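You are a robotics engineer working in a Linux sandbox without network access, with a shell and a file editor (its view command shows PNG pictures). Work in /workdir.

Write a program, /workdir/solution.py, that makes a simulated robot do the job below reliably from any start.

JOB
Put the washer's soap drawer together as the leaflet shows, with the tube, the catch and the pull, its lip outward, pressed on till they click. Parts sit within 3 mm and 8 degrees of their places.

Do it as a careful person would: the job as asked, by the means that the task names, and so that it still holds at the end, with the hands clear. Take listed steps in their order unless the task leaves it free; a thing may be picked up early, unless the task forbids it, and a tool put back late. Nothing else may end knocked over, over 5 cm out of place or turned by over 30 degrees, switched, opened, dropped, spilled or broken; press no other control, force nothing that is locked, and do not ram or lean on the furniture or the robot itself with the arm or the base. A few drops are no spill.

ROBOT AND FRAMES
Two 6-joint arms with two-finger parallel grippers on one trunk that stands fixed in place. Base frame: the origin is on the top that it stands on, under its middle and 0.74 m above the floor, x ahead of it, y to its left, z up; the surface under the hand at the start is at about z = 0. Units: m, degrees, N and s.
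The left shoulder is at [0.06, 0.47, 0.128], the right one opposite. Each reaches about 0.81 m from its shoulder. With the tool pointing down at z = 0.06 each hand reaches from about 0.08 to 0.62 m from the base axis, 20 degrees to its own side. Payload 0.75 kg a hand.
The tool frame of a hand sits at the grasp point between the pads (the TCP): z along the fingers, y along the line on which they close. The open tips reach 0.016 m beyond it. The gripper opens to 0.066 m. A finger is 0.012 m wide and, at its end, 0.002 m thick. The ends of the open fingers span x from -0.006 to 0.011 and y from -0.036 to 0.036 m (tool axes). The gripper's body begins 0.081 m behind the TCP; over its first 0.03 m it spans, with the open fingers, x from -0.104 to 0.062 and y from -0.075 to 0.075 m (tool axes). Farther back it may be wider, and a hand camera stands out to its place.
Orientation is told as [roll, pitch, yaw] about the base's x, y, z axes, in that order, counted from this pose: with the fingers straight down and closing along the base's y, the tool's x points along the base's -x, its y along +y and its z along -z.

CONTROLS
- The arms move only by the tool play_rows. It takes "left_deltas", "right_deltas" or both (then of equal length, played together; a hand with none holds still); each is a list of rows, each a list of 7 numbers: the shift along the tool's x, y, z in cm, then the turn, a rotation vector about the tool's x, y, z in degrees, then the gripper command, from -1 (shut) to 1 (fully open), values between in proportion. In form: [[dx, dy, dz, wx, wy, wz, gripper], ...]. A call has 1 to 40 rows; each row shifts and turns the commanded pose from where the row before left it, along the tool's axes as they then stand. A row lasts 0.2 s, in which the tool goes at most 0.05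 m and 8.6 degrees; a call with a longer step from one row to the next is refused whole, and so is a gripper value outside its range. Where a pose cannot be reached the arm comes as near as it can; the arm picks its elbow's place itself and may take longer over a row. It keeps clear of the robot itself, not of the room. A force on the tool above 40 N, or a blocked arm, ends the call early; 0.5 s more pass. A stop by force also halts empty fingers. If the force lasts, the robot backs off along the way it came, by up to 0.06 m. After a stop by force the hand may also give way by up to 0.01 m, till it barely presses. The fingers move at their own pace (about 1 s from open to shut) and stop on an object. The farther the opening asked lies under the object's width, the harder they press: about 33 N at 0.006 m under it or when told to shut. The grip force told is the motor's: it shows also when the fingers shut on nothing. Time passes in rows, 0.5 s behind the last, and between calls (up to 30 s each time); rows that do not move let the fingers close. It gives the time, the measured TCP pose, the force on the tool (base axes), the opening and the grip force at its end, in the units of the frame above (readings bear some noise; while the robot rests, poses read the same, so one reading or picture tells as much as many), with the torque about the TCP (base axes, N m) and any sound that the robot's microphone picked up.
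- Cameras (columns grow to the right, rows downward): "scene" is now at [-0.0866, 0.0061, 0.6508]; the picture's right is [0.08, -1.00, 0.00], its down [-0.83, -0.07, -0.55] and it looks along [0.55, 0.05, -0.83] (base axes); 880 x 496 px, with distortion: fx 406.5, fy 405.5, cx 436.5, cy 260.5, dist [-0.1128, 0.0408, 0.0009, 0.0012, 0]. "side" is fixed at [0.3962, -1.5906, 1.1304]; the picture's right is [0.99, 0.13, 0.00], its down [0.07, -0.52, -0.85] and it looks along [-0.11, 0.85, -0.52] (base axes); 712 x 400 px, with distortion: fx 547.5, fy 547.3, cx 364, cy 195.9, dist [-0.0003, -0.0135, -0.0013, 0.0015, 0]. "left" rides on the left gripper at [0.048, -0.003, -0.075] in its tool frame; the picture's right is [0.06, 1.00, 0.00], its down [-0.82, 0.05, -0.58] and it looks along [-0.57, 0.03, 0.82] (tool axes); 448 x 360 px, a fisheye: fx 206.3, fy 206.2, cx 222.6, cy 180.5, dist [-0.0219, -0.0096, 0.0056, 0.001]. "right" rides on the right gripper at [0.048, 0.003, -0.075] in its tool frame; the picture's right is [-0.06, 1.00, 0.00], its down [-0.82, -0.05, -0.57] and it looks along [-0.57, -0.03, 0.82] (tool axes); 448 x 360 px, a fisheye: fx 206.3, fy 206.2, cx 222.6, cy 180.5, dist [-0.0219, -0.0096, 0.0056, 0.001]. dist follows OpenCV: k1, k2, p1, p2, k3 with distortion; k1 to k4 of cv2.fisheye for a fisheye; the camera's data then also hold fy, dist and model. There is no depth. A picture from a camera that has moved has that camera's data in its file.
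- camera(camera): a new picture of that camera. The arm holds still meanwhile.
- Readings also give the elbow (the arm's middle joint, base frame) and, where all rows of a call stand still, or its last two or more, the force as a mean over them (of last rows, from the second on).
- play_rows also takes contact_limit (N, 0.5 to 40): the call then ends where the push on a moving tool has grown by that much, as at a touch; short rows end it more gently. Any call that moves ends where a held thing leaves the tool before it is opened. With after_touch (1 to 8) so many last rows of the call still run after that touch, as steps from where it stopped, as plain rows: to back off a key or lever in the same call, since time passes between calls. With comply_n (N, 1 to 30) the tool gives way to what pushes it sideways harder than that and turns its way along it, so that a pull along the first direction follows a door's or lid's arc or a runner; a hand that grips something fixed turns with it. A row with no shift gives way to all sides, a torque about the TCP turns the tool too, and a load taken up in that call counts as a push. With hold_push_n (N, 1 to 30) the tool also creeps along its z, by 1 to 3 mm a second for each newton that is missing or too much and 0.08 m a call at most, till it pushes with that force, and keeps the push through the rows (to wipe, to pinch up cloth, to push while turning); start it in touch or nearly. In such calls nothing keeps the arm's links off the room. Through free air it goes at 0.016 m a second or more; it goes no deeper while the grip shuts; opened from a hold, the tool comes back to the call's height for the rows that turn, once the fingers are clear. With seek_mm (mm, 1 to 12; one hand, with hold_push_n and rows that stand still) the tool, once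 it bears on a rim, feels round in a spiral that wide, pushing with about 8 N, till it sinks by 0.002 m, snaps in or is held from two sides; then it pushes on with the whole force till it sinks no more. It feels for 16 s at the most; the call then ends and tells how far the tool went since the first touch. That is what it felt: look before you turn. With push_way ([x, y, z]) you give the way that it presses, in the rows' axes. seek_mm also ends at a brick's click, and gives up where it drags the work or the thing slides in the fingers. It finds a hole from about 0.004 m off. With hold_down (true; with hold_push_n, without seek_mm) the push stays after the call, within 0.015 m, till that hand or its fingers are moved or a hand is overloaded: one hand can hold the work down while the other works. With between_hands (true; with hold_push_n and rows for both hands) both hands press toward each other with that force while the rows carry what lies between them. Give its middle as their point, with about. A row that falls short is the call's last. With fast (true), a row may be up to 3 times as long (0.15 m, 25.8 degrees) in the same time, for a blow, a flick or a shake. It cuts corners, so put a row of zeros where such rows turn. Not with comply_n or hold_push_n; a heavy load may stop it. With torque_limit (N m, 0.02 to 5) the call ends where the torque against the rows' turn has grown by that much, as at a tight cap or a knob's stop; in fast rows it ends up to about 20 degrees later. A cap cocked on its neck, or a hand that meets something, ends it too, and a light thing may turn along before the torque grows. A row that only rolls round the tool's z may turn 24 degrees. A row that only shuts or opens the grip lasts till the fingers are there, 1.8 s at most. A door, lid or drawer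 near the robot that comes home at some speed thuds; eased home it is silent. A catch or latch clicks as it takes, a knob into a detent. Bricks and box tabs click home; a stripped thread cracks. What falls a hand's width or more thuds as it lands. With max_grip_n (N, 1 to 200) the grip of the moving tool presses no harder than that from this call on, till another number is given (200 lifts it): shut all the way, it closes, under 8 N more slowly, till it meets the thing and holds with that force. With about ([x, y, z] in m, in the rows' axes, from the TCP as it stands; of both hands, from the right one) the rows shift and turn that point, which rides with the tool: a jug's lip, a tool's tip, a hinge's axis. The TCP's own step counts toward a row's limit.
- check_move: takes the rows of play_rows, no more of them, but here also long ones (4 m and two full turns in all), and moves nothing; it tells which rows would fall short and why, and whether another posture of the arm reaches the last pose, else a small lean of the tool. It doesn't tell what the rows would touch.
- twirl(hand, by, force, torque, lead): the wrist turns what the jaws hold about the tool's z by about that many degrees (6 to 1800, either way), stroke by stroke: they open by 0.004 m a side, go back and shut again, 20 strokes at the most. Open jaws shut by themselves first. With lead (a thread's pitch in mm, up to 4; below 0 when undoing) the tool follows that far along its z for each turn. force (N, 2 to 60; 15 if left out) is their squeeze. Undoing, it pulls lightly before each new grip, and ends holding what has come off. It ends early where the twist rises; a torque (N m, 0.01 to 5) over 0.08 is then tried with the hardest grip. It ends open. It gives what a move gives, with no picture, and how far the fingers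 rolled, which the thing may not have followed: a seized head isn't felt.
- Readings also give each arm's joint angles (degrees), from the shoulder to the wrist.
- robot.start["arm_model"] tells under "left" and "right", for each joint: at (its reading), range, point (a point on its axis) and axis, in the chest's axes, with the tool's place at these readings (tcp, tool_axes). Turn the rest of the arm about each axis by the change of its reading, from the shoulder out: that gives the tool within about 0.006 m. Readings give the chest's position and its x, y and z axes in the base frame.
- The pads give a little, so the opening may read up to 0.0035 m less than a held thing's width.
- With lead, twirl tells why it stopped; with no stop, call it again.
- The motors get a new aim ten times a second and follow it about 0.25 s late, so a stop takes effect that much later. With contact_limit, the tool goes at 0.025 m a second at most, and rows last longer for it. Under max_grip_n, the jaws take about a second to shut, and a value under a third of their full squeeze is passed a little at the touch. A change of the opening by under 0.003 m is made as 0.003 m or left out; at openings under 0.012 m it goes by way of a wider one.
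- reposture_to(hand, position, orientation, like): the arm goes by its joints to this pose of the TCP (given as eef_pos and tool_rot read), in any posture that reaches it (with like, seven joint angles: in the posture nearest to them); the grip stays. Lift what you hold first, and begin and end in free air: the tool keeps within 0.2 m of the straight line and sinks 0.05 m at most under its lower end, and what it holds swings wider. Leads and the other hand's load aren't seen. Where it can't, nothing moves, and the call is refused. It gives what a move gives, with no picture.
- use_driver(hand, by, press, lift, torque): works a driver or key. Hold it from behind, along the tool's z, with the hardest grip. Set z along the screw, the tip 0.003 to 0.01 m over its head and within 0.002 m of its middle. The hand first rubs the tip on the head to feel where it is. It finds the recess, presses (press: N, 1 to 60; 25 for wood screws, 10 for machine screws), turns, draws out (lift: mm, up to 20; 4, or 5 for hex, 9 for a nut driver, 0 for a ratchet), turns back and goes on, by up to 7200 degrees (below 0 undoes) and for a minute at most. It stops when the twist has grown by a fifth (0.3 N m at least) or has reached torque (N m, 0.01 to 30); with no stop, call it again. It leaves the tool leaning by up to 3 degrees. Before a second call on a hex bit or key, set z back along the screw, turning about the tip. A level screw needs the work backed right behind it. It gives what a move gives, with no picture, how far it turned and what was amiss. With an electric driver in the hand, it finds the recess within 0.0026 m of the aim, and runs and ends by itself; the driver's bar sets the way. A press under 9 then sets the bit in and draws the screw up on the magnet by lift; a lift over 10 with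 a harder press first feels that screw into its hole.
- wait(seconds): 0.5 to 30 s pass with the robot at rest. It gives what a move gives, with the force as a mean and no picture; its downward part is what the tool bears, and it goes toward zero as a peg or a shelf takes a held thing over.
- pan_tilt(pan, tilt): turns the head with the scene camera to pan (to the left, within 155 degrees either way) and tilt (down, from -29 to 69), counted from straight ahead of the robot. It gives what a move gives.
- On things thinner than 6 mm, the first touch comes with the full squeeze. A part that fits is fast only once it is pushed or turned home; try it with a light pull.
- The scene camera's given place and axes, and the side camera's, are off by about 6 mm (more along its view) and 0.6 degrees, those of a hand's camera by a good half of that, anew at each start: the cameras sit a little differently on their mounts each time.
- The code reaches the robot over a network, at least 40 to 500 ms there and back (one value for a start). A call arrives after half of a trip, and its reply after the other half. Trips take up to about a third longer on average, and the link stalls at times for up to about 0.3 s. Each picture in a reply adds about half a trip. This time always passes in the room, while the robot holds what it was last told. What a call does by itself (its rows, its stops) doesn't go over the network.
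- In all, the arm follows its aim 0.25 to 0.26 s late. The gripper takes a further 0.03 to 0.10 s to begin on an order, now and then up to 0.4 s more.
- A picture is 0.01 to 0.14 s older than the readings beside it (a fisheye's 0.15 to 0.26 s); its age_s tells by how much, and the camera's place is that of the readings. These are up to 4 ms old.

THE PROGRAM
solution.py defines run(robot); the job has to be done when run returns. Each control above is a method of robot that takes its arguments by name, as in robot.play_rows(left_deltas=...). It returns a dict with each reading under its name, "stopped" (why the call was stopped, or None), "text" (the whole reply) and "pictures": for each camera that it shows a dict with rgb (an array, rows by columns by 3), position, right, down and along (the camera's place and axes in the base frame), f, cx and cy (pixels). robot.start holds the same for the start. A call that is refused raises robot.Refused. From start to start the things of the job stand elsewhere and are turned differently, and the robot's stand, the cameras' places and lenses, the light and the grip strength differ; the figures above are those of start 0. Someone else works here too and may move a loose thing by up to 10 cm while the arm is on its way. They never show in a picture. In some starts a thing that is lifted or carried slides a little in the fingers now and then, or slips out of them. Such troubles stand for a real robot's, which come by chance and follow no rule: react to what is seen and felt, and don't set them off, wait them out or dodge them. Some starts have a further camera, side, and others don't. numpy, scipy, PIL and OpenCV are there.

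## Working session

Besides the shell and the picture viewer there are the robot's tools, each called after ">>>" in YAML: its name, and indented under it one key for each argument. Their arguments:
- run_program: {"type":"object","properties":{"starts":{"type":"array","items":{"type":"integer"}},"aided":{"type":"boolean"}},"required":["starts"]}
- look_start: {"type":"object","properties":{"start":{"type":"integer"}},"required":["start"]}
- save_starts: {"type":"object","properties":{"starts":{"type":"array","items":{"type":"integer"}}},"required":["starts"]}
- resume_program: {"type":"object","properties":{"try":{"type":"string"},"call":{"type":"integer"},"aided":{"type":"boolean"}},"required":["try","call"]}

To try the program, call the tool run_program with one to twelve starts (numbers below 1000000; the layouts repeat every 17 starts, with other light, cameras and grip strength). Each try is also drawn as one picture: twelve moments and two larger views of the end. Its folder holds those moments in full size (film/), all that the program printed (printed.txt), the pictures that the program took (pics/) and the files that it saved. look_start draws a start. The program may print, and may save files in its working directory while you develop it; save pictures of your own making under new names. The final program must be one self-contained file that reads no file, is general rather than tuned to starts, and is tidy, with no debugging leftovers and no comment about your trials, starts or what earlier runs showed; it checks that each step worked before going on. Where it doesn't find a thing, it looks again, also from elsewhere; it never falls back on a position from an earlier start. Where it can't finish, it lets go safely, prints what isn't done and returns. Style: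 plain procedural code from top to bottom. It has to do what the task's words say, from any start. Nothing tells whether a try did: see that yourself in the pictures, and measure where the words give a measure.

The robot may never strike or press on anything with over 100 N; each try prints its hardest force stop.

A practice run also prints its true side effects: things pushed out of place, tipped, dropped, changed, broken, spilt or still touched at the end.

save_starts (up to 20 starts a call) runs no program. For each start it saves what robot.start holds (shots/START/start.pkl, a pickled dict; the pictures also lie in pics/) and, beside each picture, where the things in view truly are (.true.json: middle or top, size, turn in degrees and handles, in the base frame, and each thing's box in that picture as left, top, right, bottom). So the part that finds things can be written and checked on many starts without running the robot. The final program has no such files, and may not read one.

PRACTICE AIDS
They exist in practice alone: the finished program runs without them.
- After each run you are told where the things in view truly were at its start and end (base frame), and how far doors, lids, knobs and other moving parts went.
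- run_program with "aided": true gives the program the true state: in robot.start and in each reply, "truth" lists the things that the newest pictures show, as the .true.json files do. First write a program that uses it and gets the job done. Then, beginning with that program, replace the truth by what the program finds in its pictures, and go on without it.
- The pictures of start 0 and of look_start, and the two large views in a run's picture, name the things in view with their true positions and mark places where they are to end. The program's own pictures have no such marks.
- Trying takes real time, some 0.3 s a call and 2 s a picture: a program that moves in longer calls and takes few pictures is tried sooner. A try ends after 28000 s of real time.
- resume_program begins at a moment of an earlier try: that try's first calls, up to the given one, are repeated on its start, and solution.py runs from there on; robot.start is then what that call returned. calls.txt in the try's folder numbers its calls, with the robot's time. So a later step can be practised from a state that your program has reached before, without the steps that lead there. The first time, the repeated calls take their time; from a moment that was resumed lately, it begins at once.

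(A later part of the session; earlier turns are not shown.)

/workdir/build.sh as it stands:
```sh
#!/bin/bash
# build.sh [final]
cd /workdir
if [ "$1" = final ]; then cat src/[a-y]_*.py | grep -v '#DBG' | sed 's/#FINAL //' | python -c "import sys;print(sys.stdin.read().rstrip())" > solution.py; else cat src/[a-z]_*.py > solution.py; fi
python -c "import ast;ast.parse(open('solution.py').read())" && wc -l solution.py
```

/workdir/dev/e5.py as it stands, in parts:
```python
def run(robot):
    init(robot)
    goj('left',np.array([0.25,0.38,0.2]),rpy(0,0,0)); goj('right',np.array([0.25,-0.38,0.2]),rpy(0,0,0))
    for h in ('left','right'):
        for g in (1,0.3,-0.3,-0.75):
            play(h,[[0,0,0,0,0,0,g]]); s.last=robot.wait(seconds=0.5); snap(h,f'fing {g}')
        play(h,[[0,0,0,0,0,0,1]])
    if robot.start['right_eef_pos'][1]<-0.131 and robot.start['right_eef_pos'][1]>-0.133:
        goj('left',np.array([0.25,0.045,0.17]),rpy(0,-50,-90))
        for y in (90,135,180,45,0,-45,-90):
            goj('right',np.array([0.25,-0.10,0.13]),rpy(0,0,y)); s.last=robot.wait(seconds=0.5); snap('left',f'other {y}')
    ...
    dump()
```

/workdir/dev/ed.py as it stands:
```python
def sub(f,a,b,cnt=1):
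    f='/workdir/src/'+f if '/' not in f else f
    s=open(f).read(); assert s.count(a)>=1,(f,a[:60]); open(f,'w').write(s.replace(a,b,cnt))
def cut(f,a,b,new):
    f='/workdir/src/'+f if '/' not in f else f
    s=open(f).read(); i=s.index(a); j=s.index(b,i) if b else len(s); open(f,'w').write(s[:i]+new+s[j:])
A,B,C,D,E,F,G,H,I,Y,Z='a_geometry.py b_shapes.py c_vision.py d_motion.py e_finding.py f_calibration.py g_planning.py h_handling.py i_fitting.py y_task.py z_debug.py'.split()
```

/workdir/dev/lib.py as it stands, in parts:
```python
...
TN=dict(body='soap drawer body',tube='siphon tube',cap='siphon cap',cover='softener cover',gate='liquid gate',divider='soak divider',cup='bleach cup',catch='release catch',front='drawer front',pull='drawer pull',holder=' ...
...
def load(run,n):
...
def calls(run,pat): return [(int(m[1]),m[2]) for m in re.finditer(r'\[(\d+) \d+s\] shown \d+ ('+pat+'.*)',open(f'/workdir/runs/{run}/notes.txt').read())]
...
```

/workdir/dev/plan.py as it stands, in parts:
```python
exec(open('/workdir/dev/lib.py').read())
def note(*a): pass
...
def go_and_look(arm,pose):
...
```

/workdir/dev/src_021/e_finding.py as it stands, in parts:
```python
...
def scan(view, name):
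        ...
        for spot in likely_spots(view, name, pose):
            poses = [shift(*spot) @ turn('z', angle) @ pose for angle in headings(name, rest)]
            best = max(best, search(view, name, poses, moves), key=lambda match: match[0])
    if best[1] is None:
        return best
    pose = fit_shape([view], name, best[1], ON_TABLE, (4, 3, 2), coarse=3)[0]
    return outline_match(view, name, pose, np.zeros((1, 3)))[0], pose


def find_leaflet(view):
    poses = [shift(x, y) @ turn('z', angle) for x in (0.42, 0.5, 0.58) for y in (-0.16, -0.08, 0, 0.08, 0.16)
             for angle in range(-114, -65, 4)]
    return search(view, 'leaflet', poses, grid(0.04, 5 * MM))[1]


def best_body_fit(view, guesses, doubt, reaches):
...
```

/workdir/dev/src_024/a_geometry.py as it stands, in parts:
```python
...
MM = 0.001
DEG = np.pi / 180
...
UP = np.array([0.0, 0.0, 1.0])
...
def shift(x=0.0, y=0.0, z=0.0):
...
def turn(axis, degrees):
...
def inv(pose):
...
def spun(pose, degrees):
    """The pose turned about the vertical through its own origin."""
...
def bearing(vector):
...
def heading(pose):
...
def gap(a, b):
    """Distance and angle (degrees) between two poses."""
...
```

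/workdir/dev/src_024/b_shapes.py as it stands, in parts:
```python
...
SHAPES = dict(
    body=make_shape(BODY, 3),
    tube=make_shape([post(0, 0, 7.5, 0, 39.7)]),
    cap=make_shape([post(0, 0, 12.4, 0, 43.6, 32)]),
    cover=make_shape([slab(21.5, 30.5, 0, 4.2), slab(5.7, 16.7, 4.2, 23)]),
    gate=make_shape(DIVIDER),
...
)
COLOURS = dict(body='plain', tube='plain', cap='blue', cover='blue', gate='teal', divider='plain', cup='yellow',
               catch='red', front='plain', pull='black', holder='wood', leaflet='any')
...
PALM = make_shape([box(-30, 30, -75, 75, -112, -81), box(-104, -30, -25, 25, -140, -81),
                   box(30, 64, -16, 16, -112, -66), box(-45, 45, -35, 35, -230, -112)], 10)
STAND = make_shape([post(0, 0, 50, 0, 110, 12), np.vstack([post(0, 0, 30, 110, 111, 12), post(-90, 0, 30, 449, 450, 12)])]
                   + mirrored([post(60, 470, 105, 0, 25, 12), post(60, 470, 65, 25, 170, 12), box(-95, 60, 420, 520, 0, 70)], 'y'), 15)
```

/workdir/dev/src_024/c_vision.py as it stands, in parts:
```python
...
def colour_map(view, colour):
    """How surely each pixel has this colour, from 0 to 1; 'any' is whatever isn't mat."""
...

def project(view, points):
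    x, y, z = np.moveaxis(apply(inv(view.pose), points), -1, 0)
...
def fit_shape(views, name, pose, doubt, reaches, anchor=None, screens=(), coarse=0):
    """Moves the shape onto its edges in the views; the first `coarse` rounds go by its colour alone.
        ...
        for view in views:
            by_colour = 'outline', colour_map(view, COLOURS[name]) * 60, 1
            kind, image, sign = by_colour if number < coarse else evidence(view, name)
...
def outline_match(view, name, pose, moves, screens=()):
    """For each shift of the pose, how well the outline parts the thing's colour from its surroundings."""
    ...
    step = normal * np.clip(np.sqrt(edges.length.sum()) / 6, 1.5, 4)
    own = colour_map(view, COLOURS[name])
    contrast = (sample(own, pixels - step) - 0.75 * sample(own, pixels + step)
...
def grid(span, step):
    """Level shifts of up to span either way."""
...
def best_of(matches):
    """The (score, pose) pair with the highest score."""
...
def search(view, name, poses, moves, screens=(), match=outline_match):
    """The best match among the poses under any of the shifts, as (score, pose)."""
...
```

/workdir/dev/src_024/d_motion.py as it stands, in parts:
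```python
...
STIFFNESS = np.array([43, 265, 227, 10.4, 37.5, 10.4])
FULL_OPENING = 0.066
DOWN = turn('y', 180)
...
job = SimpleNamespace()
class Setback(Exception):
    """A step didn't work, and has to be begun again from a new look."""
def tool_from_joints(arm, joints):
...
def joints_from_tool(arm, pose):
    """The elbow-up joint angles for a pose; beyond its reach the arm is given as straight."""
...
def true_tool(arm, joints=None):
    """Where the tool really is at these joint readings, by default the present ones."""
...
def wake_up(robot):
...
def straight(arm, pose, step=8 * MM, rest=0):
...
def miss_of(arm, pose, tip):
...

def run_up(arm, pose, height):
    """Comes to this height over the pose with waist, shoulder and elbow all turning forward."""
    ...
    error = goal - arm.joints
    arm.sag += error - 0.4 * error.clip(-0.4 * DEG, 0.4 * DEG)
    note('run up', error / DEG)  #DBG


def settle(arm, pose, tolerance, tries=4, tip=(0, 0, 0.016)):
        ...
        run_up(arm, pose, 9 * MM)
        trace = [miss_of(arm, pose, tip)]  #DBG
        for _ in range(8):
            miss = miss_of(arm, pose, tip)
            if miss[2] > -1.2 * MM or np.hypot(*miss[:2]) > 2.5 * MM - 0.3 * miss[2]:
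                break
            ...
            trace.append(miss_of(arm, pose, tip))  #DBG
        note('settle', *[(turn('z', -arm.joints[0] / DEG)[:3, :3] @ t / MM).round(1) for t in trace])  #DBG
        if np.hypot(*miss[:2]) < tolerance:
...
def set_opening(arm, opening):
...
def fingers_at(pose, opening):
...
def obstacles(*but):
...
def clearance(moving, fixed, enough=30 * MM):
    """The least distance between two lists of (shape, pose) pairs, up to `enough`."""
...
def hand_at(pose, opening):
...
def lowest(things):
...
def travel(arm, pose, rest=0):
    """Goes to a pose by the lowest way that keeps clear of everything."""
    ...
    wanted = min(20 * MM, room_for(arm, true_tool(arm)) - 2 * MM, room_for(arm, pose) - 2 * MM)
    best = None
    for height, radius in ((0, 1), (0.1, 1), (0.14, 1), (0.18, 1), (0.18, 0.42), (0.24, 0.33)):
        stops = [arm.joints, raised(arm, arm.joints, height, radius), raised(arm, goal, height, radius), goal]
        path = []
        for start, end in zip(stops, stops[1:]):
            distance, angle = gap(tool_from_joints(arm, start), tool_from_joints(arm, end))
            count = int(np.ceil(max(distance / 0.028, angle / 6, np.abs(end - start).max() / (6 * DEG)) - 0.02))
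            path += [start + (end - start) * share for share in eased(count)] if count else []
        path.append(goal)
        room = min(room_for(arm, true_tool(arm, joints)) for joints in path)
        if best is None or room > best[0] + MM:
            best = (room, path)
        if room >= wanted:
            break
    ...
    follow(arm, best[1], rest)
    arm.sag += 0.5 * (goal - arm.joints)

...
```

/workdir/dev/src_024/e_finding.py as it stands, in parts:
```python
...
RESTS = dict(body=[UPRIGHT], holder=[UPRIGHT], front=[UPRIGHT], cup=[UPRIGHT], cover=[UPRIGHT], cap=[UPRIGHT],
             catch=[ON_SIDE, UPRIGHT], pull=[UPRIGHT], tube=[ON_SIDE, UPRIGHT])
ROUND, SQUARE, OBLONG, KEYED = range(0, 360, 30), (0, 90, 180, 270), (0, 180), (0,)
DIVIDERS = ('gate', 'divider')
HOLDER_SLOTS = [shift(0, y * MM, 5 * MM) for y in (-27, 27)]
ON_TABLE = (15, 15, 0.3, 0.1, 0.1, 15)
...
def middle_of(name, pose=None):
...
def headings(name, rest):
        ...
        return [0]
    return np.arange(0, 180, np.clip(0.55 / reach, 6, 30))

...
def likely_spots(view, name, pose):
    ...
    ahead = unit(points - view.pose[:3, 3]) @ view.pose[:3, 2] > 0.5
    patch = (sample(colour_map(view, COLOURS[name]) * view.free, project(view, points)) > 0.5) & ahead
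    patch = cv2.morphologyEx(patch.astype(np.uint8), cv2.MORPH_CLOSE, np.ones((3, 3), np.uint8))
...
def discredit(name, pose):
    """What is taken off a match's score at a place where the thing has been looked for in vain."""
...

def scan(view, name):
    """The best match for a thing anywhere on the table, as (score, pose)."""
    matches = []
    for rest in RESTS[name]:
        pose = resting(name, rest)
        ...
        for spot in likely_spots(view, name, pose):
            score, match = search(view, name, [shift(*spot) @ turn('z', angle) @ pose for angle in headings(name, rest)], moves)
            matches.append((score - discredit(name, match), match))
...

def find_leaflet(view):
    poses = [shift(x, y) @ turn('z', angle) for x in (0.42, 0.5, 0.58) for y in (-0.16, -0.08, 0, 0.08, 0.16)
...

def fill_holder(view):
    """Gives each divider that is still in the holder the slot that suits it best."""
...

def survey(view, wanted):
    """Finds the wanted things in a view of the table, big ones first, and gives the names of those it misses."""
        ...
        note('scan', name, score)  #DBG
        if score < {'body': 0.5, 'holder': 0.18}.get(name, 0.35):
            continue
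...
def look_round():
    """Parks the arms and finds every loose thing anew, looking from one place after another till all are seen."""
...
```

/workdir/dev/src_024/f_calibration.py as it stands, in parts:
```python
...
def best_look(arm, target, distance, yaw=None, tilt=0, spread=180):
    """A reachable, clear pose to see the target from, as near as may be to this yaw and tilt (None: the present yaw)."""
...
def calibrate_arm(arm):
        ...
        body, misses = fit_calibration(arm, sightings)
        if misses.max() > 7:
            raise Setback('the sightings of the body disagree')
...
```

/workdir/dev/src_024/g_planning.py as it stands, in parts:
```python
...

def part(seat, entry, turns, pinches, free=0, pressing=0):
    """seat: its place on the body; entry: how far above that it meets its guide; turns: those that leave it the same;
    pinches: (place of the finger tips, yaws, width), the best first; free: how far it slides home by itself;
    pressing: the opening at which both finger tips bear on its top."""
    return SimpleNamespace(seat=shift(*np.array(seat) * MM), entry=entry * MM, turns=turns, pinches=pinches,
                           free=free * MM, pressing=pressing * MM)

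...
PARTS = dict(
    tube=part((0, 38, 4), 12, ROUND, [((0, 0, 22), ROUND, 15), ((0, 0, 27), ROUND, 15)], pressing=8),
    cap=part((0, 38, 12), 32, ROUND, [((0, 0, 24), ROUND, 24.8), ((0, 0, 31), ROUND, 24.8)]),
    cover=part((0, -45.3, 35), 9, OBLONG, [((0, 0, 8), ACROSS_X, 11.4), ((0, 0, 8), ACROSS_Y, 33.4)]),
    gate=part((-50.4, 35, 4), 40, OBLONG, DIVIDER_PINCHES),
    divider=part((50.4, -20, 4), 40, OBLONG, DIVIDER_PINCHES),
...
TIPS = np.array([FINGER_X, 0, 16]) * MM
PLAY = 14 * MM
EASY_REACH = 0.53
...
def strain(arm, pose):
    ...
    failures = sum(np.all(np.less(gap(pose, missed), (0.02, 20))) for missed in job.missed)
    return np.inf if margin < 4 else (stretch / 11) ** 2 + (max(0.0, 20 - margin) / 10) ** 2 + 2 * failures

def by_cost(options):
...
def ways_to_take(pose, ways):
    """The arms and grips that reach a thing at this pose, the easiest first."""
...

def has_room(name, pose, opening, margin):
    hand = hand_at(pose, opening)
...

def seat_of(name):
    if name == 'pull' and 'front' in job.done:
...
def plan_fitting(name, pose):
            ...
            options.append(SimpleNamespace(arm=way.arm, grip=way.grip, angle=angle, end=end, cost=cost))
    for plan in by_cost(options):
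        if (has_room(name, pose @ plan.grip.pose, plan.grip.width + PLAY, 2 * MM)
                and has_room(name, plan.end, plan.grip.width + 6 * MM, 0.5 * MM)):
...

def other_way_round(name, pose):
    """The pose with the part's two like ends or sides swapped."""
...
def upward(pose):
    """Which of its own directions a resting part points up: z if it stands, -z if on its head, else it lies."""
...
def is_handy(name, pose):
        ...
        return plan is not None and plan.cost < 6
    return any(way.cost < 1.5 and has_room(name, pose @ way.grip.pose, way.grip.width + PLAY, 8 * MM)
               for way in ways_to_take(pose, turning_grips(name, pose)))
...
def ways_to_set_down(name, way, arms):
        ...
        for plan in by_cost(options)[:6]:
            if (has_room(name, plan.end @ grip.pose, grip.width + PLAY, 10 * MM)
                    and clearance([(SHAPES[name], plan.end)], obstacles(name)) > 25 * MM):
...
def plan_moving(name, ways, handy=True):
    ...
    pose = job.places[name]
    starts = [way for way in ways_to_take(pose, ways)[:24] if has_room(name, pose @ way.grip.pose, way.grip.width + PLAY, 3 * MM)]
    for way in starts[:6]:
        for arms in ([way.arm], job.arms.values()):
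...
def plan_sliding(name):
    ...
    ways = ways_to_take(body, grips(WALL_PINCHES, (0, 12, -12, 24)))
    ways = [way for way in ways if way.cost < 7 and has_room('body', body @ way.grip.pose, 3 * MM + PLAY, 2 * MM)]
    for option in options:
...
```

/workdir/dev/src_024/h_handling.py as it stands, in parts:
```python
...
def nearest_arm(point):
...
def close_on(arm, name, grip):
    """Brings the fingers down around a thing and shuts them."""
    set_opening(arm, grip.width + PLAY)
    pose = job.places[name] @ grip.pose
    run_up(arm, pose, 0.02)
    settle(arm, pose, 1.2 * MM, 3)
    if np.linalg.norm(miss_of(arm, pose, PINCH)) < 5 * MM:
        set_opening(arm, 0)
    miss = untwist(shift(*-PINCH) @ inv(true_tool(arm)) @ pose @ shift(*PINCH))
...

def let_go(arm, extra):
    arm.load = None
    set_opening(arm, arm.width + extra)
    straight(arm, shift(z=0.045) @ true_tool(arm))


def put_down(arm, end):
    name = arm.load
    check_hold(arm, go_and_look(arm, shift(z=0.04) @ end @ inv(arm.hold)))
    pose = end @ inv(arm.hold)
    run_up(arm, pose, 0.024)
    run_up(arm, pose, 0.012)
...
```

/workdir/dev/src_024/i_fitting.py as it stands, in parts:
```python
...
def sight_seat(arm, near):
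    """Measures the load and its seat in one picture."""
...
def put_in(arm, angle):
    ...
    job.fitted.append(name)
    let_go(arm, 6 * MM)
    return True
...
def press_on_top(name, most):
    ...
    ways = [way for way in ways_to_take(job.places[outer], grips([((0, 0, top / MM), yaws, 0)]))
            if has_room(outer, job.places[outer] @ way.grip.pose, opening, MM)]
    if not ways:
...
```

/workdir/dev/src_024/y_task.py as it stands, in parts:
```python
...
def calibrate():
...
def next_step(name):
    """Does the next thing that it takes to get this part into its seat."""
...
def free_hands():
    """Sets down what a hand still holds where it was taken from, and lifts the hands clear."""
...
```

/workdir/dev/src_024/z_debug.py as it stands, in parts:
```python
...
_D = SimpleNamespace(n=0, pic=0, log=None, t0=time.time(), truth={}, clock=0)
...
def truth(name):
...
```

>>> run_program:
  starts: [0]

```text
start 0: the program ran to its end; ended at 50 s after 502 calls; force stops 0; side effects: none; picture: runs/025_start0/film.png
truly, at the start (base frame, m): soap drawer body middle [0.274, 0.077, 0.022], turned 94.0 degrees; siphon cap middle [0.365, -0.229, 0.022], turned 48.0 degrees; softener cover middle [0.112, 0.013, 0.012], turned 8.0 degrees; liquid gate middle [0.349, 0.26, 0.033], turned -122.0 degrees; soak divider middle [0.395, 0.231, 0.033], turned -122.0 degrees; bleach cup middle [0.081, -0.255, 0.027], turned 88.0 degrees; drawer front middle [0.205, 0.278, 0.032], turned -76.0 degrees; siphon tube middle [0.426, -0.038, 0.008], turned 58.0 degrees; release catch middle [0.292, -0.064, 0.008], turned -63.0 degrees; drawer pull middle [0.378, 0.441, 0.007], turned -127.0 degrees; divider holder middle [0.372, 0.246, 0.011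], turned -122.0 degrees; soap drawer leaflet middle [0.589, 0.029, 0.133], turned -94.0 degrees
truly, at the end (base frame, m): soap drawer body middle [0.274, 0.077, 0.022], turned 94.0 degrees; siphon cap middle [0.365, -0.229, 0.022], turned 48.0 degrees; softener cover middle [0.112, 0.013, 0.012], turned 8.0 degrees; liquid gate middle [0.349, 0.26, 0.033], turned -122.0 degrees; soak divider middle [0.395, 0.231, 0.033], turned -122.0 degrees; bleach cup middle [0.081, -0.255, 0.027], turned 88.0 degrees; drawer front middle [0.205, 0.278, 0.032], turned -76.0 degrees; siphon tube middle [0.426, -0.038, 0.008], turned 58.0 degrees; release catch middle [0.292, -0.064, 0.008], turned -63.0 degrees; drawer pull middle [0.378, 0.441, 0.007], turned -127.0 degrees; divider holder middle [0.372, 0.246, 0.011], turned -122.0 degrees
real 102 cpu 7 calls 2
```

```bash
cd /workdir; rm dev/mode.py; cat > dev/t.py <<'E'
exec(open('/workdir/dev/lib.py').read())
out=pickle.load(open('/workdir/runs/025_start0/checks.pkl','rb'))
import collections
print(collections.Counter(re.sub(r'[\d.]+','N',t)[:150] for p,t in out).most_common(8))
d,arm,v=load('024_start56',414); arm.offsets*=0; arm.base=np.eye(4); arm.flange=np.eye(4)
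good,bad=[],[]
for p,t in out:
    m=re.search(r"rows? (\d+)",t) if 'short' in t and 'body' in t else None
    j=p[int(m[1])-1] if m else p[-1]
    T=tool_from_joints(arm,j)
    c=clearance(hand_at(T,0.066),[(STAND,np.eye(4))],0.2)
    (bad if m else good).append([c*1000,*(j/DEG),*(T[:3,3]*1000)])
good,bad=np.array(good),np.array(bad); print(len(good),len(bad))
if len(bad):
  print('bad clearance',np.sort(bad[:,0]).round(0)); print('good',np.percentile(good[:,0],[0,5,10,25,50]))
  print(bad[np.argsort(-bad[:,0])][:15].round(0))
E
python dev/t.py
```

```text
[('every row is in reach', 429), ("right hand would fall short: row N (row N: the arm would meet the robot's body; short by N m and N degrees; no clear posture reaches the last pose fro", 24), ("right hand would fall short: row N, N (row N: the arm would meet the robot's body; short by N m and N degrees; no clear posture reaches the last pose ", 12), ("right hand would fall short: row N, N, N, N, N, N, N, N, N, N, N, N, N, N, N, N, N, N, N, N, N, N, N, N, N, N (row N: the arm would meet the robot's b", 4), ("right hand would fall short: row N, N, N, N, N, N, N, N, N, N, N, N (row N: the arm would meet the robot's body; short by N m and N degrees; another p", 2), ("right hand would fall short: row N, N, N, N, N, N (row N: the arm would meet the robot's body; short by N m and N degrees; another posture of the arm ", 2), ("right hand would fall short: row N, N, N, N, N, N, N, N, N, N, N, N, N, N, N, N, N, N, N, N, N, N, N, N, N (row N: the arm would meet the robot's body", 2), ("right hand would fall short: row N, N, N, N, N, N, N, N, N, N, N, N, N, N, N, N, N, N, N, N, N, N, N, N, N, N, N (row N: the arm would meet the robot'", 2)]
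429 71
bad clearance [-28. -28. -28. -28. -27. -27. -27. -27. -25. -25. -25. -24. -23. -23. -22. -22. -21. -20. -18. -18. -16. -14. -13. -13.  -9.  -8.  -7.  -2.  -2.  -1.   0.   3.   4.   4.   5.   7.   7.   8.   9.
   9.  10.  10.  10.  10.  10.  11.  11.  12.  13.  14.  14.  16.  16.  16.  16.  16.  16.  17.  17.  17.  18.  18.  18.  20.  20.  20.  23.  25.  25.  26.  28.]
good [ 3.25  9.83 14.66 25.13 41.89]
[[  28.  124.   20.   70.    0.   90.   46. -168. -135.  216.]
 [  26.  125.    8.  129.  -19.   86.  162.   45. -337.   73.]
 [  25.   -9.  -15.  146.   15.   43.  -66.  235. -463.   32.]
 [  25.  150.    3.  134.  -30.   44.  -75. -105. -297.   26.]
 [  23.   41.   -5.  138.    9.   57. -149.  161. -346.   32.]
 [  20.  119.  -10.  138.  -16.   62.  -49.   29. -313.   53.]
 [  20.  117.  -12.  140.  -21.   61.  122.   46. -308.   55.]
 [  20.  157.   -2.  126.  -13.   64.  -50. -121. -351.   71.]
 [  18.  132.  -20.  133.   17.   65.   93. -101. -370.  104.]
 [  18.   59.   -9.  141.   -6.   51.  -58.  161. -335.   31.]
 [  18.  141.   -3.  144.  -34.   47.  121.  -18. -303.   19.]
 [  17.  130.  -12.  140.   -7.   54.  109.  -32. -329.   46.]
 [  17.   78.    2.  137.  -28.   67.  -32.  174. -359.   42.]
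 [  17.   39.  -13.  145.   23.   47.  -95.  152. -323.   33.]
 [  16.   95.   -8.  150.  -73.   25.  -74.  118. -228.   39.]]
```

```bash
cd /workdir; cat >> dev/t.py <<'E'
R=[]
for p,t in out:
    m=re.search(r"rows? (\d+)",t) if 'short' in t and 'body' in t else None
    j=p[int(m[1])-1] if m else p[-1]
    T=tool_from_joints(arm,j)
    R.append([bool(m),*[clearance(x,[(STAND,np.eye(4))],0.2)*1000 for x in ([(PALM,T)],fingers_at(T,0.066))],j[2]/DEG,j[4]/DEG])
R=np.array(R); b=R[R[:,0]>0]; b=b[np.minimum(b[:,1],b[:,2])>5]; print(b[np.argsort(-b[:,1])].round(0)[:,1:].tolist())
d,arm,v=load('024_start56',414); T=arm.command; print(joints_from_tool(arm,T)/DEG,[clearance(x,[(STAND,np.eye(4))],0.2)*1000 for x in ([(PALM,T)],fingers_at(T,0.066))])
E
python dev/t.py | tail -2
```

```text
[[62.0, 20.0, 126.0, 64.0], [38.0, 16.0, 128.0, 63.0], [38.0, 26.0, 129.0, 86.0], [31.0, 18.0, 133.0, 65.0], [31.0, 9.0, 132.0, 73.0], [28.0, 13.0, 143.0, 45.0], [28.0, 75.0, 70.0, 90.0], [26.0, 17.0, 140.0, 54.0], [26.0, 10.0, 137.0, 60.0], [25.0, 23.0, 138.0, 57.0], [25.0, 25.0, 146.0, 43.0], [25.0, 39.0, 134.0, 44.0], [24.0, 11.0, 136.0, 68.0], [23.0, 20.0, 140.0, 61.0], [23.0, 18.0, 141.0, 51.0], [23.0, 20.0, 138.0, 62.0], [23.0, 11.0, 137.0, 67.0], [22.0, 17.0, 137.0, 67.0], [20.0, 10.0, 139.0, 56.0], [19.0, 18.0, 144.0, 47.0], [18.0, 16.0, 146.0, 63.0], [17.0, 16.0, 133.0, 76.0], [17.0, 10.0, 136.0, 77.0], [17.0, 17.0, 145.0, 47.0], [16.0, 54.0, 150.0, 25.0], [16.0, 20.0, 142.0, 54.0], [16.0, 18.0, 143.0, 57.0], [16.0, 8.0, 134.0, 75.0], [15.0, 9.0, 145.0, 50.0], [14.0, 20.0, 149.0, 40.0], [14.0, 55.0, 70.0, 90.0], [14.0, 5.0, 147.0, 33.0], [13.0, 10.0, 141.0, 56.0], [12.0, 38.0, 70.0, 90.0], [10.0, 23.0, 148.0, 42.0], [7.0, 9.0, 142.0, 56.0], [7.0, 13.0, 150.0, 58.0]]
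[140.17   2.73 140.63 -36.15  69.92 143.13] [np.float64(19.484209028257997), np.float64(14.416864034654905)]
```

```bash
cd /workdir; cat > dev/e.py <<'E'
exec(open('/workdir/dev/ed.py').read())
# sag
sub(D,'''def run_up(arm, pose, height):''','''def learn_sag(arm, change):
    arm.sag = np.clip(arm.sag + change, -MOST_SAG, MOST_SAG)


def run_up(arm, pose, height):''')
sub(D,'''    arm.sag += error - 0.4 * error.clip(-0.4 * DEG, 0.4 * DEG)
    note('run up', error / DEG)  #DBG
''','''    note('run up', error / DEG, arm.force)  #DBG
    if arm.force[2] > 24 or gap(true_tool(arm), above)[0] > 0.02:
        raise Setback('the hand is held up on its way down')
    learn_sag(arm, error - 0.4 * error.clip(-0.4 * DEG, 0.4 * DEG))
''')
sub(D,"    arm.sag += 0.5 * (goal - arm.joints)","    learn_sag(arm, 0.5 * (goal - arm.joints))")
sub(D,"FULL_OPENING = 0.066","MOST_SAG = 2.2 * DEG\nFULL_OPENING = 0.066")
sub(D,'''        trace = [miss_of(arm, pose, tip)]  #DBG
''','''        free = arm.force[2]
        trace = [miss_of(arm, pose, tip)]  #DBG
''')
sub(D,"if miss[2] > -1.2 * MM or np.hypot(*miss[:2]) > 2.5 * MM - 0.3 * miss[2]:","if miss[2] > -1.2 * MM or np.hypot(*miss[:2]) > 2.5 * MM - 0.3 * miss[2] or arm.force[2] > free + 12:")
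sub(D,"for t in trace])  #DBG","for t in trace], arm.force[2] - free)  #DBG")
# room
cut(G,"def has_room(","def seat_of(",'''def room_round(name, pose, opening):
    """The room that the hand has beside a part, or none where it is too near the table or the robot itself."""
    hand = hand_at(pose, opening)
    if lowest(hand) < 1.5 * MM or clearance(hand, [(STAND, np.eye(4))]) < 27 * MM:
        return 0.0
    return clearance(hand, obstacles(name))


''')
import re
for f in (G,H,I):
    p='/workdir/src/'+f; s=open(p).read()
    s=s.replace("has_room(name, pose @ way.grip.pose, way.grip.width + PLAY, 8 * MM)","room_round(name, pose @ way.grip.pose, way.grip.width + PLAY) > 8 * MM")
    s=s.replace("has_room(name, plan.end @ grip.pose, grip.width + PLAY, 10 * MM)","room_round(name, plan.end @ grip.pose, grip.width + PLAY) > 10 * MM")
    s=s.replace("    starts = [way for way in ways_to_take(pose, ways)[:24] if has_room(name, pose @ way.grip.pose, way.grip.width + PLAY, 3 * MM)]",
                "    starts = [way for way in ways_to_take(pose, ways)[:24]\n              if room_round(name, pose @ way.grip.pose, way.grip.width + PLAY) > 3 * MM]")
    s=s.replace("has_room('body', body @ way.grip.pose, 3 * MM + PLAY, 2 * MM)","room_round('body', body @ way.grip.pose, 3 * MM + PLAY) > 2 * MM")
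    s=s.replace("has_room(outer, job.places[outer] @ way.grip.pose, opening, MM)","room_round(outer, job.places[outer] @ way.grip.pose, opening) > MM")
    open(p,'w').write(s)
cut(G,"    for plan in by_cost(options):\n        if (has_room","def other_way_round",'''    best = None
    for plan in by_cost(options):
        if best and plan.cost >= best.cost:
            break
        room = room_round(name, plan.end, plan.grip.width + RELEASE)
        plan.cost += max(0.0, spec.room - room) / MM
        if (room > 0.5 * MM and (not best or plan.cost < best.cost)
                and room_round(name, pose @ plan.grip.pose, plan.grip.width + PLAY) > 2 * MM):
            best = plan
    return best


''')
sub(G,"PLAY = 14 * MM","PLAY, RELEASE = 14 * MM, 6 * MM")
sub(G,"def part(seat, entry, turns, pinches, free=0, pressing=0):","def part(seat, entry, turns, pinches, free=0, pressing=0, room=0):")
sub(G,'''    pressing: the opening at which both finger tips bear on its top."""''','''    pressing: the opening at which both finger tips bear on its top; room: what the fingers should have at the seat."""''')
sub(G,"free=free * MM, pressing=pressing * MM)","free=free * MM, pressing=pressing * MM, room=room * MM)")
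sub(G,"((0, 0, 27), ROUND, 15)], pressing=8)","((0, 0, 27), ROUND, 15)], pressing=8, room=5)")
sub(G,"((0, 0, 31), ROUND, 24.8)]),","((0, 0, 31), ROUND, 24.8)], room=5),")
sub(G,"+ 2 * failures","+ 3 * failures")
sub(I,"let_go(arm, 6 * MM)","let_go(arm, RELEASE)")
sub(H,'''    set_opening(arm, grip.width + PLAY)
    pose = job.places[name] @ grip.pose
''','''    pose = job.places[name] @ grip.pose
    wide = (grip.width + share * PLAY for share in (1.9, 1.4))
    set_opening(arm, next((opening for opening in wide if name != 'body' and room_round(name, pose, opening) > 8 * MM),
                          grip.width + PLAY))
''')
cut(H,"def let_go(","def put_down",'''def let_go(arm, extra):
    """Opens the fingers, but not against a wall that they would carry along, and draws them up."""
    arm.load, opening = None, min(arm.width + extra, FULL_OPENING)
    set_opening(arm, opening)
    note('let go', opening / MM, arm.width / MM)  #DBG
    if arm.width < opening - 2 * MM:
        set_opening(arm, arm.width - MM)
    straight(arm, shift(z=0.045) @ true_tool(arm))


''')
sub(F,"misses.max() > 7","misses.max() > 10")
E
python dev/e.py; grep -n has_room src/*; cat dev/plan.py
```

```text
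exec(open('/workdir/dev/lib.py').read())
def note(*a): pass
def setup(k):
    st=pickle.load(open(f'/workdir/shots/{k}/start.pkl','rb')); wake_up(SimpleNamespace(start=st))
    T={}
    for f in glob.glob(f'/workdir/shots/{k}/pics/*.true.json'):
        for t in json.load(open(f))['things']: T[t['name']]=t
    for n in TN:
        if TN[n] in T: job.places[n]=true_pose(n,T[TN[n]])
    if 'holder' not in job.places:
        g,d=job.places['gate'],job.places['divider']; job.places['holder']=shift(*((g+d)[:2,3]/2))@turn('z',heading(g))
    for a in job.arms.values(): a.calibrated=True
log=[]
def see_rest(name): job.seen.add(name)
def go_and_look(arm,pose):
    if pose is None: raise Setback('no look')
    log.append(f'look{apply(pose,arm.mount[:3,3])[2]*1000:.0f}')
def sight(*a): pass
def tell_way_round(name):
    if upward(job.places[name])[2]<0: job.places[name]=other_way_round(name,job.places[name])
    if name in TWO_ENDED:
        look_down_on(name); job.places[name]=other_way_round(name,job.places[name])
    else: log.append('sides'+str([round(l.cost*1000) for s in (1,-1) for l in look_at_side(name,s,*((0.13,12) if name=='pull' else (0.14,35)))]))
    job.known.add(name)
def slide_body(p):
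    d,a=gap(job.places['body'],p.end); log.append(f'SLIDE{p.arm.name[0]}({d*100:.0f},{a:.0f})'); move_body(p.end)
def move_part(name,p):
    if p is None: raise Setback('no way')
    log.append(f"{upward(job.places[name])[2]:.0f}>{upward(p.end)[2]:.0f}{p.arm.name[0]}{p.cost:.1f}"); job.places[name]=p.end
def pick(arm,name,grip): arm.n=name; arm.g=grip
def put_in(arm,angle):
    name=arm.n; end=seat_of(name)@turn('z',angle)@arm.g.pose
    log.append(f"{name}:{arm.name[0]}g{arm.g.cost:.0f}s{strain(arm,job.places[name]@arm.g.pose):.0f}/{strain(arm,end):.0f}|"); job.places[name]=seat_of(name)@turn('z',angle); job.fitted.append(name); job.done.add(name); return True
if __name__=='__main__':
  for k in (map(int,sys.argv[1:]) if sys.argv[1:] else range(17)):
    setup(k); log.clear(); t=time.time(); b0=job.places['body']
    try:
        for _ in range(50):
            todo=[n for n in PARTS if n not in job.done]
            if not todo: break
            next_step(todo[0])
    except Setback as e: log.append(f'FAIL {todo[0]} {e}')
    print(k,f'{time.time()-t:.0f}s',' '.join(log),flush=True)
```

```bash
cd /workdir; cat > dev/e.py <<'E'
exec(open('/workdir/dev/ed.py').read())
sub(E,"HOLDER_SLOTS = [shift(0, y * MM, 5 * MM) for y in (-27, 27)]","HOLDER_SLOTS = dict(gate=shift(0, -27 * MM, 5 * MM), divider=shift(0, 27 * MM, 5 * MM))")
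sub(E,"    return np.arange(0, 180, np.clip(0.55 / reach, 6, 30))","    return np.arange(0, 360 if name == 'holder' else 180, np.clip(0.55 / reach, 6, 30))")
sub(E,'''def scan(view, name):''','''def in_holder(pose):
    """The dividers that still stand in the holder, with their poses if the holder has this one."""
    return {name: pose @ slot for name, slot in HOLDER_SLOTS.items() if name not in job.fitted and name not in job.strayed}


def holder_match(view, name, pose, moves, screens=()):
    """Like outline_match, for the holder together with the dividers in it."""
    things = {name: pose, **in_holder(pose)}
    return np.mean([outline_match(view, one, things[one], moves, [(SHAPES[other], things[other]) for other in things if other != one])
                    for one in things], 0)


def scan(view, name):''')
sub(E,"    matches = []\n    for rest in RESTS[name]:","    matches, match = [], holder_match if name == 'holder' else outline_match\n    for rest in RESTS[name]:")
cut(E,"            score, match = search(view, name, [shift(*spot)","def find_leaflet",'''            poses = [shift(*spot) @ turn('z', angle) @ pose for angle in headings(name, rest)]
            score, found = search(view, name, poses, moves, match=match)
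            matches.append((score - discredit(name, found), found))
    if not matches:
        return 0.0, None
    pose = best_of(matches)[1]
    if name == 'holder':
        pose = search(view, name, [spun(pose, angle) for angle in range(-8, 9, 2)], grid(5 * MM, MM), match=match)[1]
    else:
        pose = fit_shape([view], name, pose, ON_TABLE, (4, 3, 2), coarse=3)[0]
    return match(view, name, pose, np.zeros((1, 3)))[0] - discredit(name, pose), pose


''')
cut(E,"def fill_holder","def survey","")
sub(E,"            fill_holder(view)","            job.places.update(in_holder(pose))")
sub(B,"COLOURS = dict(body='plain',","COLOURS = dict(body='any',")
E
python dev/e.py
cat > dev/ev.py <<'E'
exec(open('/workdir/dev/lib.py').read())
from multiprocessing import Pool
def note(*a): pass
def one(a):
    run,n=a
    d,arm,v=load(run,n)
    job.absent=[]; job.strayed=set(); job.missed=[]
    if 'leaflet' not in job.places: job.places['leaflet']=find_leaflet(v)
    S={}
    global note
    def note(*a):
        if a[0]=='scan': S[a[1]]=a[2]
    missing=survey(v,[x for x in RESTS if x not in job.fitted])
    o=[]
    for nm in list(PARTS)+['body']:
        if nm in job.fitted or TN[nm] not in d['truth']: continue
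        t=d['truth'][TN[nm]]; sc=S.get('holder' if nm in DIVIDERS else nm,0)
        if nm in missing or nm in DIVIDERS and 'holder' in missing: o.append(f'{nm}:MISS({sc:.2f})'); continue
        e=np.linalg.norm(middle_of(nm)[:2]-t['centre'][:2])*1000
        a=(heading(job.places[nm])-t['yaw']+90)%180-90
        if e>14 or nm in ('body','gate','divider') and abs(a)>8: o.append(f'{nm}:BAD({e:.0f},{a:.0f},{sc:.2f})')
        elif nm in ('body','gate'): o.append(f'{nm[0]}({e:.0f},{a:.0f},{sc:.2f})')
    return f"{run} {n} f{len(job.fitted)} "+' '.join(o)
J=[]
for f in sorted(glob.glob('/workdir/runs/02[2-9]*/notes.txt')):
    run=f.split('/')[-2]; seen=set()
    if len(sys.argv)>1 and not re.search(sys.argv[1],run): continue
    for n,_ in calls(run,'survey'):
        try: d=pickle.load(open(f'/workdir/runs/{run}/raw/{n:04d}.pkl','rb'))
        except: continue
        if d['cam']!='scene' or not d['truth']: continue
        k=(len(d['fitted']),round(d['pic']['along'][1],1))
        if k not in seen and abs(k[1])<0.15: J.append((run,n))
        seen.add(k)
with Pool(4) as p:
    for r in p.imap(one,J): print(r,flush=True)
E
nproc; time OMP_NUM_THREADS=1 python dev/ev.py
```

```text
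2
022_start18 4 f0 g(9,-1,0.63) b(10,1,0.78)
022_start19 4 f0 g(9,-0,0.64) b(10,0,0.84)
022_start20 4 f0 g(4,-2,0.60) b(6,-1,0.97)
022_start24 4 f0 tube:BAD(21,-86,0.69) cap:BAD(17,47,0.82) cover:BAD(22,-0,0.92) gate:BAD(25,1,0.53) divider:BAD(26,1,0.53) cup:BAD(18,-90,0.92) catch:BAD(20,16,0.60) front:BAD(22,0,0.89) pull:BAD(22,1,1.00) body:BAD(19,1,0.94)
023_start19 4 f0 g(9,-0,0.64) b(10,0,0.84)
023_start34 4 f0 g(10,-3,0.54) pull:BAD(19,0,0.83) b(9,-1,0.97)
023_start38 4 f0 tube:BAD(16,-89,0.88) cover:BAD(15,1,0.98) g(10,-0,0.56) catch:BAD(14,2,0.71) b(12,1,0.82)
023_start39 4 f0 g(9,-1,0.60) pull:BAD(15,-2,0.86) b(8,-1,0.92)
023_start40 4 f0 cap:BAD(16,-9,0.91) g(10,-1,0.73) cup:BAD(19,-1,0.62) catch:BAD(14,-5,0.71) b(7,2,0.56)
023_start42 4 f0 g(7,1,0.61) b(7,-1,0.97)
024_start51 4 f0 g(12,-3,0.52) b(9,-0,0.98)
024_start51 205 f1 g(11,-1,0.54) body:MISS(0.28)
024_start53 4 f0 cap:BAD(18,21,0.92) g(7,-0,0.68) b(6,0,0.73)
024_start55 4 f0 g(7,-0,0.60) catch:BAD(15,11,0.75) b(9,1,0.80)
024_start55 562 f7 b(7,-0,0.74)
024_start56 4 f0 g(8,-1,0.65) b(7,-0,0.91)
024_start56 446 f6 b(6,-0,0.91)
024_start57 4 f0 g(7,-5,0.35) b(7,0,0.67)
024_start57 343 f3 g(7,-5,0.34) catch:MISS(0.34) b(7,-0,0.79)
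024_start58 4 f0 g(10,1,0.43) catch:BAD(16,16,0.64) b(6,0,0.94)
024_start58 191 f1 g(10,1,0.43) catch:BAD(17,14,0.61) b(4,-1,0.96)
024_start58 532 f6 catch:BAD(46,42,0.44) b(5,0,0.95)
024_start59 4 f0 g(6,1,0.61) b(5,-1,0.97)
024_start60 4 f0 g(7,-0,0.64) b(9,-0,1.00)
024_start61 4 f0 tube:BAD(20,-90,0.89) cap:BAD(18,43,0.95) cover:BAD(16,1,0.95) gate:BAD(24,-2,0.67) divider:BAD(23,-2,0.67) cup:BAD(17,5,0.78) catch:BAD(16,-4,0.77) front:BAD(22,0,0.98) pull:BAD(26,1,1.00) body:BAD(19,0,0.76)
024_start62 4 f0 cap:BAD(16,-13,0.95) gate:BAD(19,-0,0.71) divider:BAD(18,-0,0.71) cup:BAD(16,-1,0.59) catch:BAD(18,1,0.68) front:BAD(17,0,0.99) pull:BAD(19,1,0.80) body:BAD(15,1,0.80)
024_start63 4 f0 tube:BAD(394,78,0.64) cap:BAD(14,-54,0.77) gate:BAD(14,-1,0.43) catch:BAD(15,-1,0.67) b(12,0,0.79)
024_start63 356 f3 g(13,-1,0.42) catch:BAD(15,-2,0.67) b(11,1,0.90)
024_start64 4 f0 cover:BAD(15,-0,0.94) g(11,-0,0.52) cup:BAD(15,84,0.79) b(11,0,0.83)
real	2m42.617s
user	5m10.492s
sys	0m1.634s
```

```bash
cd /workdir; cat > dev/e.py <<'E'
exec(open('/workdir/dev/ed.py').read())
sub(B,"COLOURS = dict(body='any',","COLOURS = dict(body='plain',")
sub(C,'''def project(view, points):''','''def own_colour(view, name):
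    """The colour map of a thing; the body counts together with the parts in it."""
    return colour_map(view, 'any' if name == 'body' and job.fitted else COLOURS[name])


def project(view, points):''')
sub(C,"colour_map(view, COLOURS[name]) * 60","own_colour(view, name) * 60")
sub(C,"own = colour_map(view, COLOURS[name])","own = own_colour(view, name)")
sub(E,"colour_map(view, COLOURS[name]) * view.free","own_colour(view, name) * view.free")
sub(E,"'holder': 0.18","'holder': 0.22")
E
python dev/e.py; cat > dev/mode_drop0.py <<'E'
_seed = [0]
class Dropped(Exception): pass
_put_in, _lift_clear = put_in, lift_clear
def drop(arm):
    name = arm.load; _D.drop_at = true_tool(arm) @ arm.hold
    set_opening(arm, arm.width + 4 * MM); arm.load = None
    straight(arm, shift(z=0.06) @ true_tool(arm))
    job.places[name] = _D.drop_at
    raise Dropped()
def put_in(arm, angle):
    name, spec = arm.load, PARTS[arm.load]
    if name in _D.keep: return _put_in(arm, angle)
    def tool_at(height, aside=(0, 0)): return seat_of(name) @ shift(*aside, height) @ turn('z', angle) @ inv(arm.hold)
    if _D.rng.random() < _D.p_lift: drop(arm)
    travel(arm, tool_at(min(spec.entry + 0.055, 0.08)), 2)
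    sight_seat(arm, False)
    straight(arm, tool_at(spec.entry + 0.034))
    run_up(arm, tool_at(spec.entry), 0.021)
    if _D.rng.random() < 0.5: run_up(arm, tool_at(spec.entry), 0.012)
    drop(arm)
def tell_way_round(name):
    if upward(job.places[name])[2] < 0: job.places[name] = other_way_round(name, job.places[name])
    job.known.add(name)
_tell = tell_way_round
def run(robot):
    wake_up(robot)
    seed = int(abs(robot.start['left_eef_pos'][0] * 1e4 + robot.start['right_eef_pos'][1] * 1e4))
    _D.rng = np.random.default_rng(seed); _D.keep = [(), ('tube', 'front')][seed % 2]; _D.p_lift = 0.4
    look_round(); calibrate()
    for name in PARTS:
        if name == 'cap' and not _D.keep or name == 'pull' and not _D.keep: _D.p_lift = 1
        else: _D.p_lift = 0.4
        try:
            for _ in range(12):
                if name in job.fitted: job.done.add(name); break
                next_step(name)
        except Dropped:
            arm = nearest_arm(middle_of(name)); arm.grip = 1.0
            target = middle_of(name) * [1, 1, 0] + 0.025 * UP
            job.strayed.add(name); at = job.places.pop(name); ns = []
            for swing, tilt in ((0, 0), (-80, 15), (80, 15), (0, 30)):
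                try: go_and_look(arm, best_look(arm, target, 0.18, bearing(target - arm.shoulder) + swing, tilt, 45)); ns.append(_D.n)
                except Setback as e: note('nolook', e)
            note('DROPPED', name, ns, (inv(job.places['body']) @ at)[:3, 3] / MM, truth(name), list(at[:3, 3].round(4)))
        except Setback as e:
            note('SETBACK', e); free_hands(); look_round()
E
cp dev/mode_drop0.py dev/mode.py; ./build.sh; timeout 500 python dev/plan.py 0 2 5 2>&1 | cut -c1-400
```

```text
1894 solution.py
0 6s SLIDEl(3,15) 0>-1r3.7 look108 -1>0r0.9 0>1r1.0 tube:rg0s0/0| cap:rg0s0/0| FAIL cover no way
2 20s SLIDEl(7,15) 0>1r2.9 look108 -1>0r1.2 0>1r1.2 tube:rg1s0/0| cap:rg1s0/0| cover:lg3s0/0| gate:lg0s0/0| divider:lg0s0/0| cup:rg0s0/0| SLIDEl(8,0) 0>1r1.0 look108 -1>0r2.1 0>1r1.0 catch:rg0s0/0| sides[30, 30] front:rg7s0/2| sides[1, 1] FAIL pull no way
5 67s 0>-1r1.2 look108 -1>0r1.2 0>1r1.1 tube:rg2s0/0| cap:rg2s0/0| cover:rg0s0/0| gate:rg1s0/0| divider:lg0s0/0| cup:rg1s0/0| 0>-1r1.8 look108 -1>0r2.0 0>1r1.3 FAIL catch no way
```

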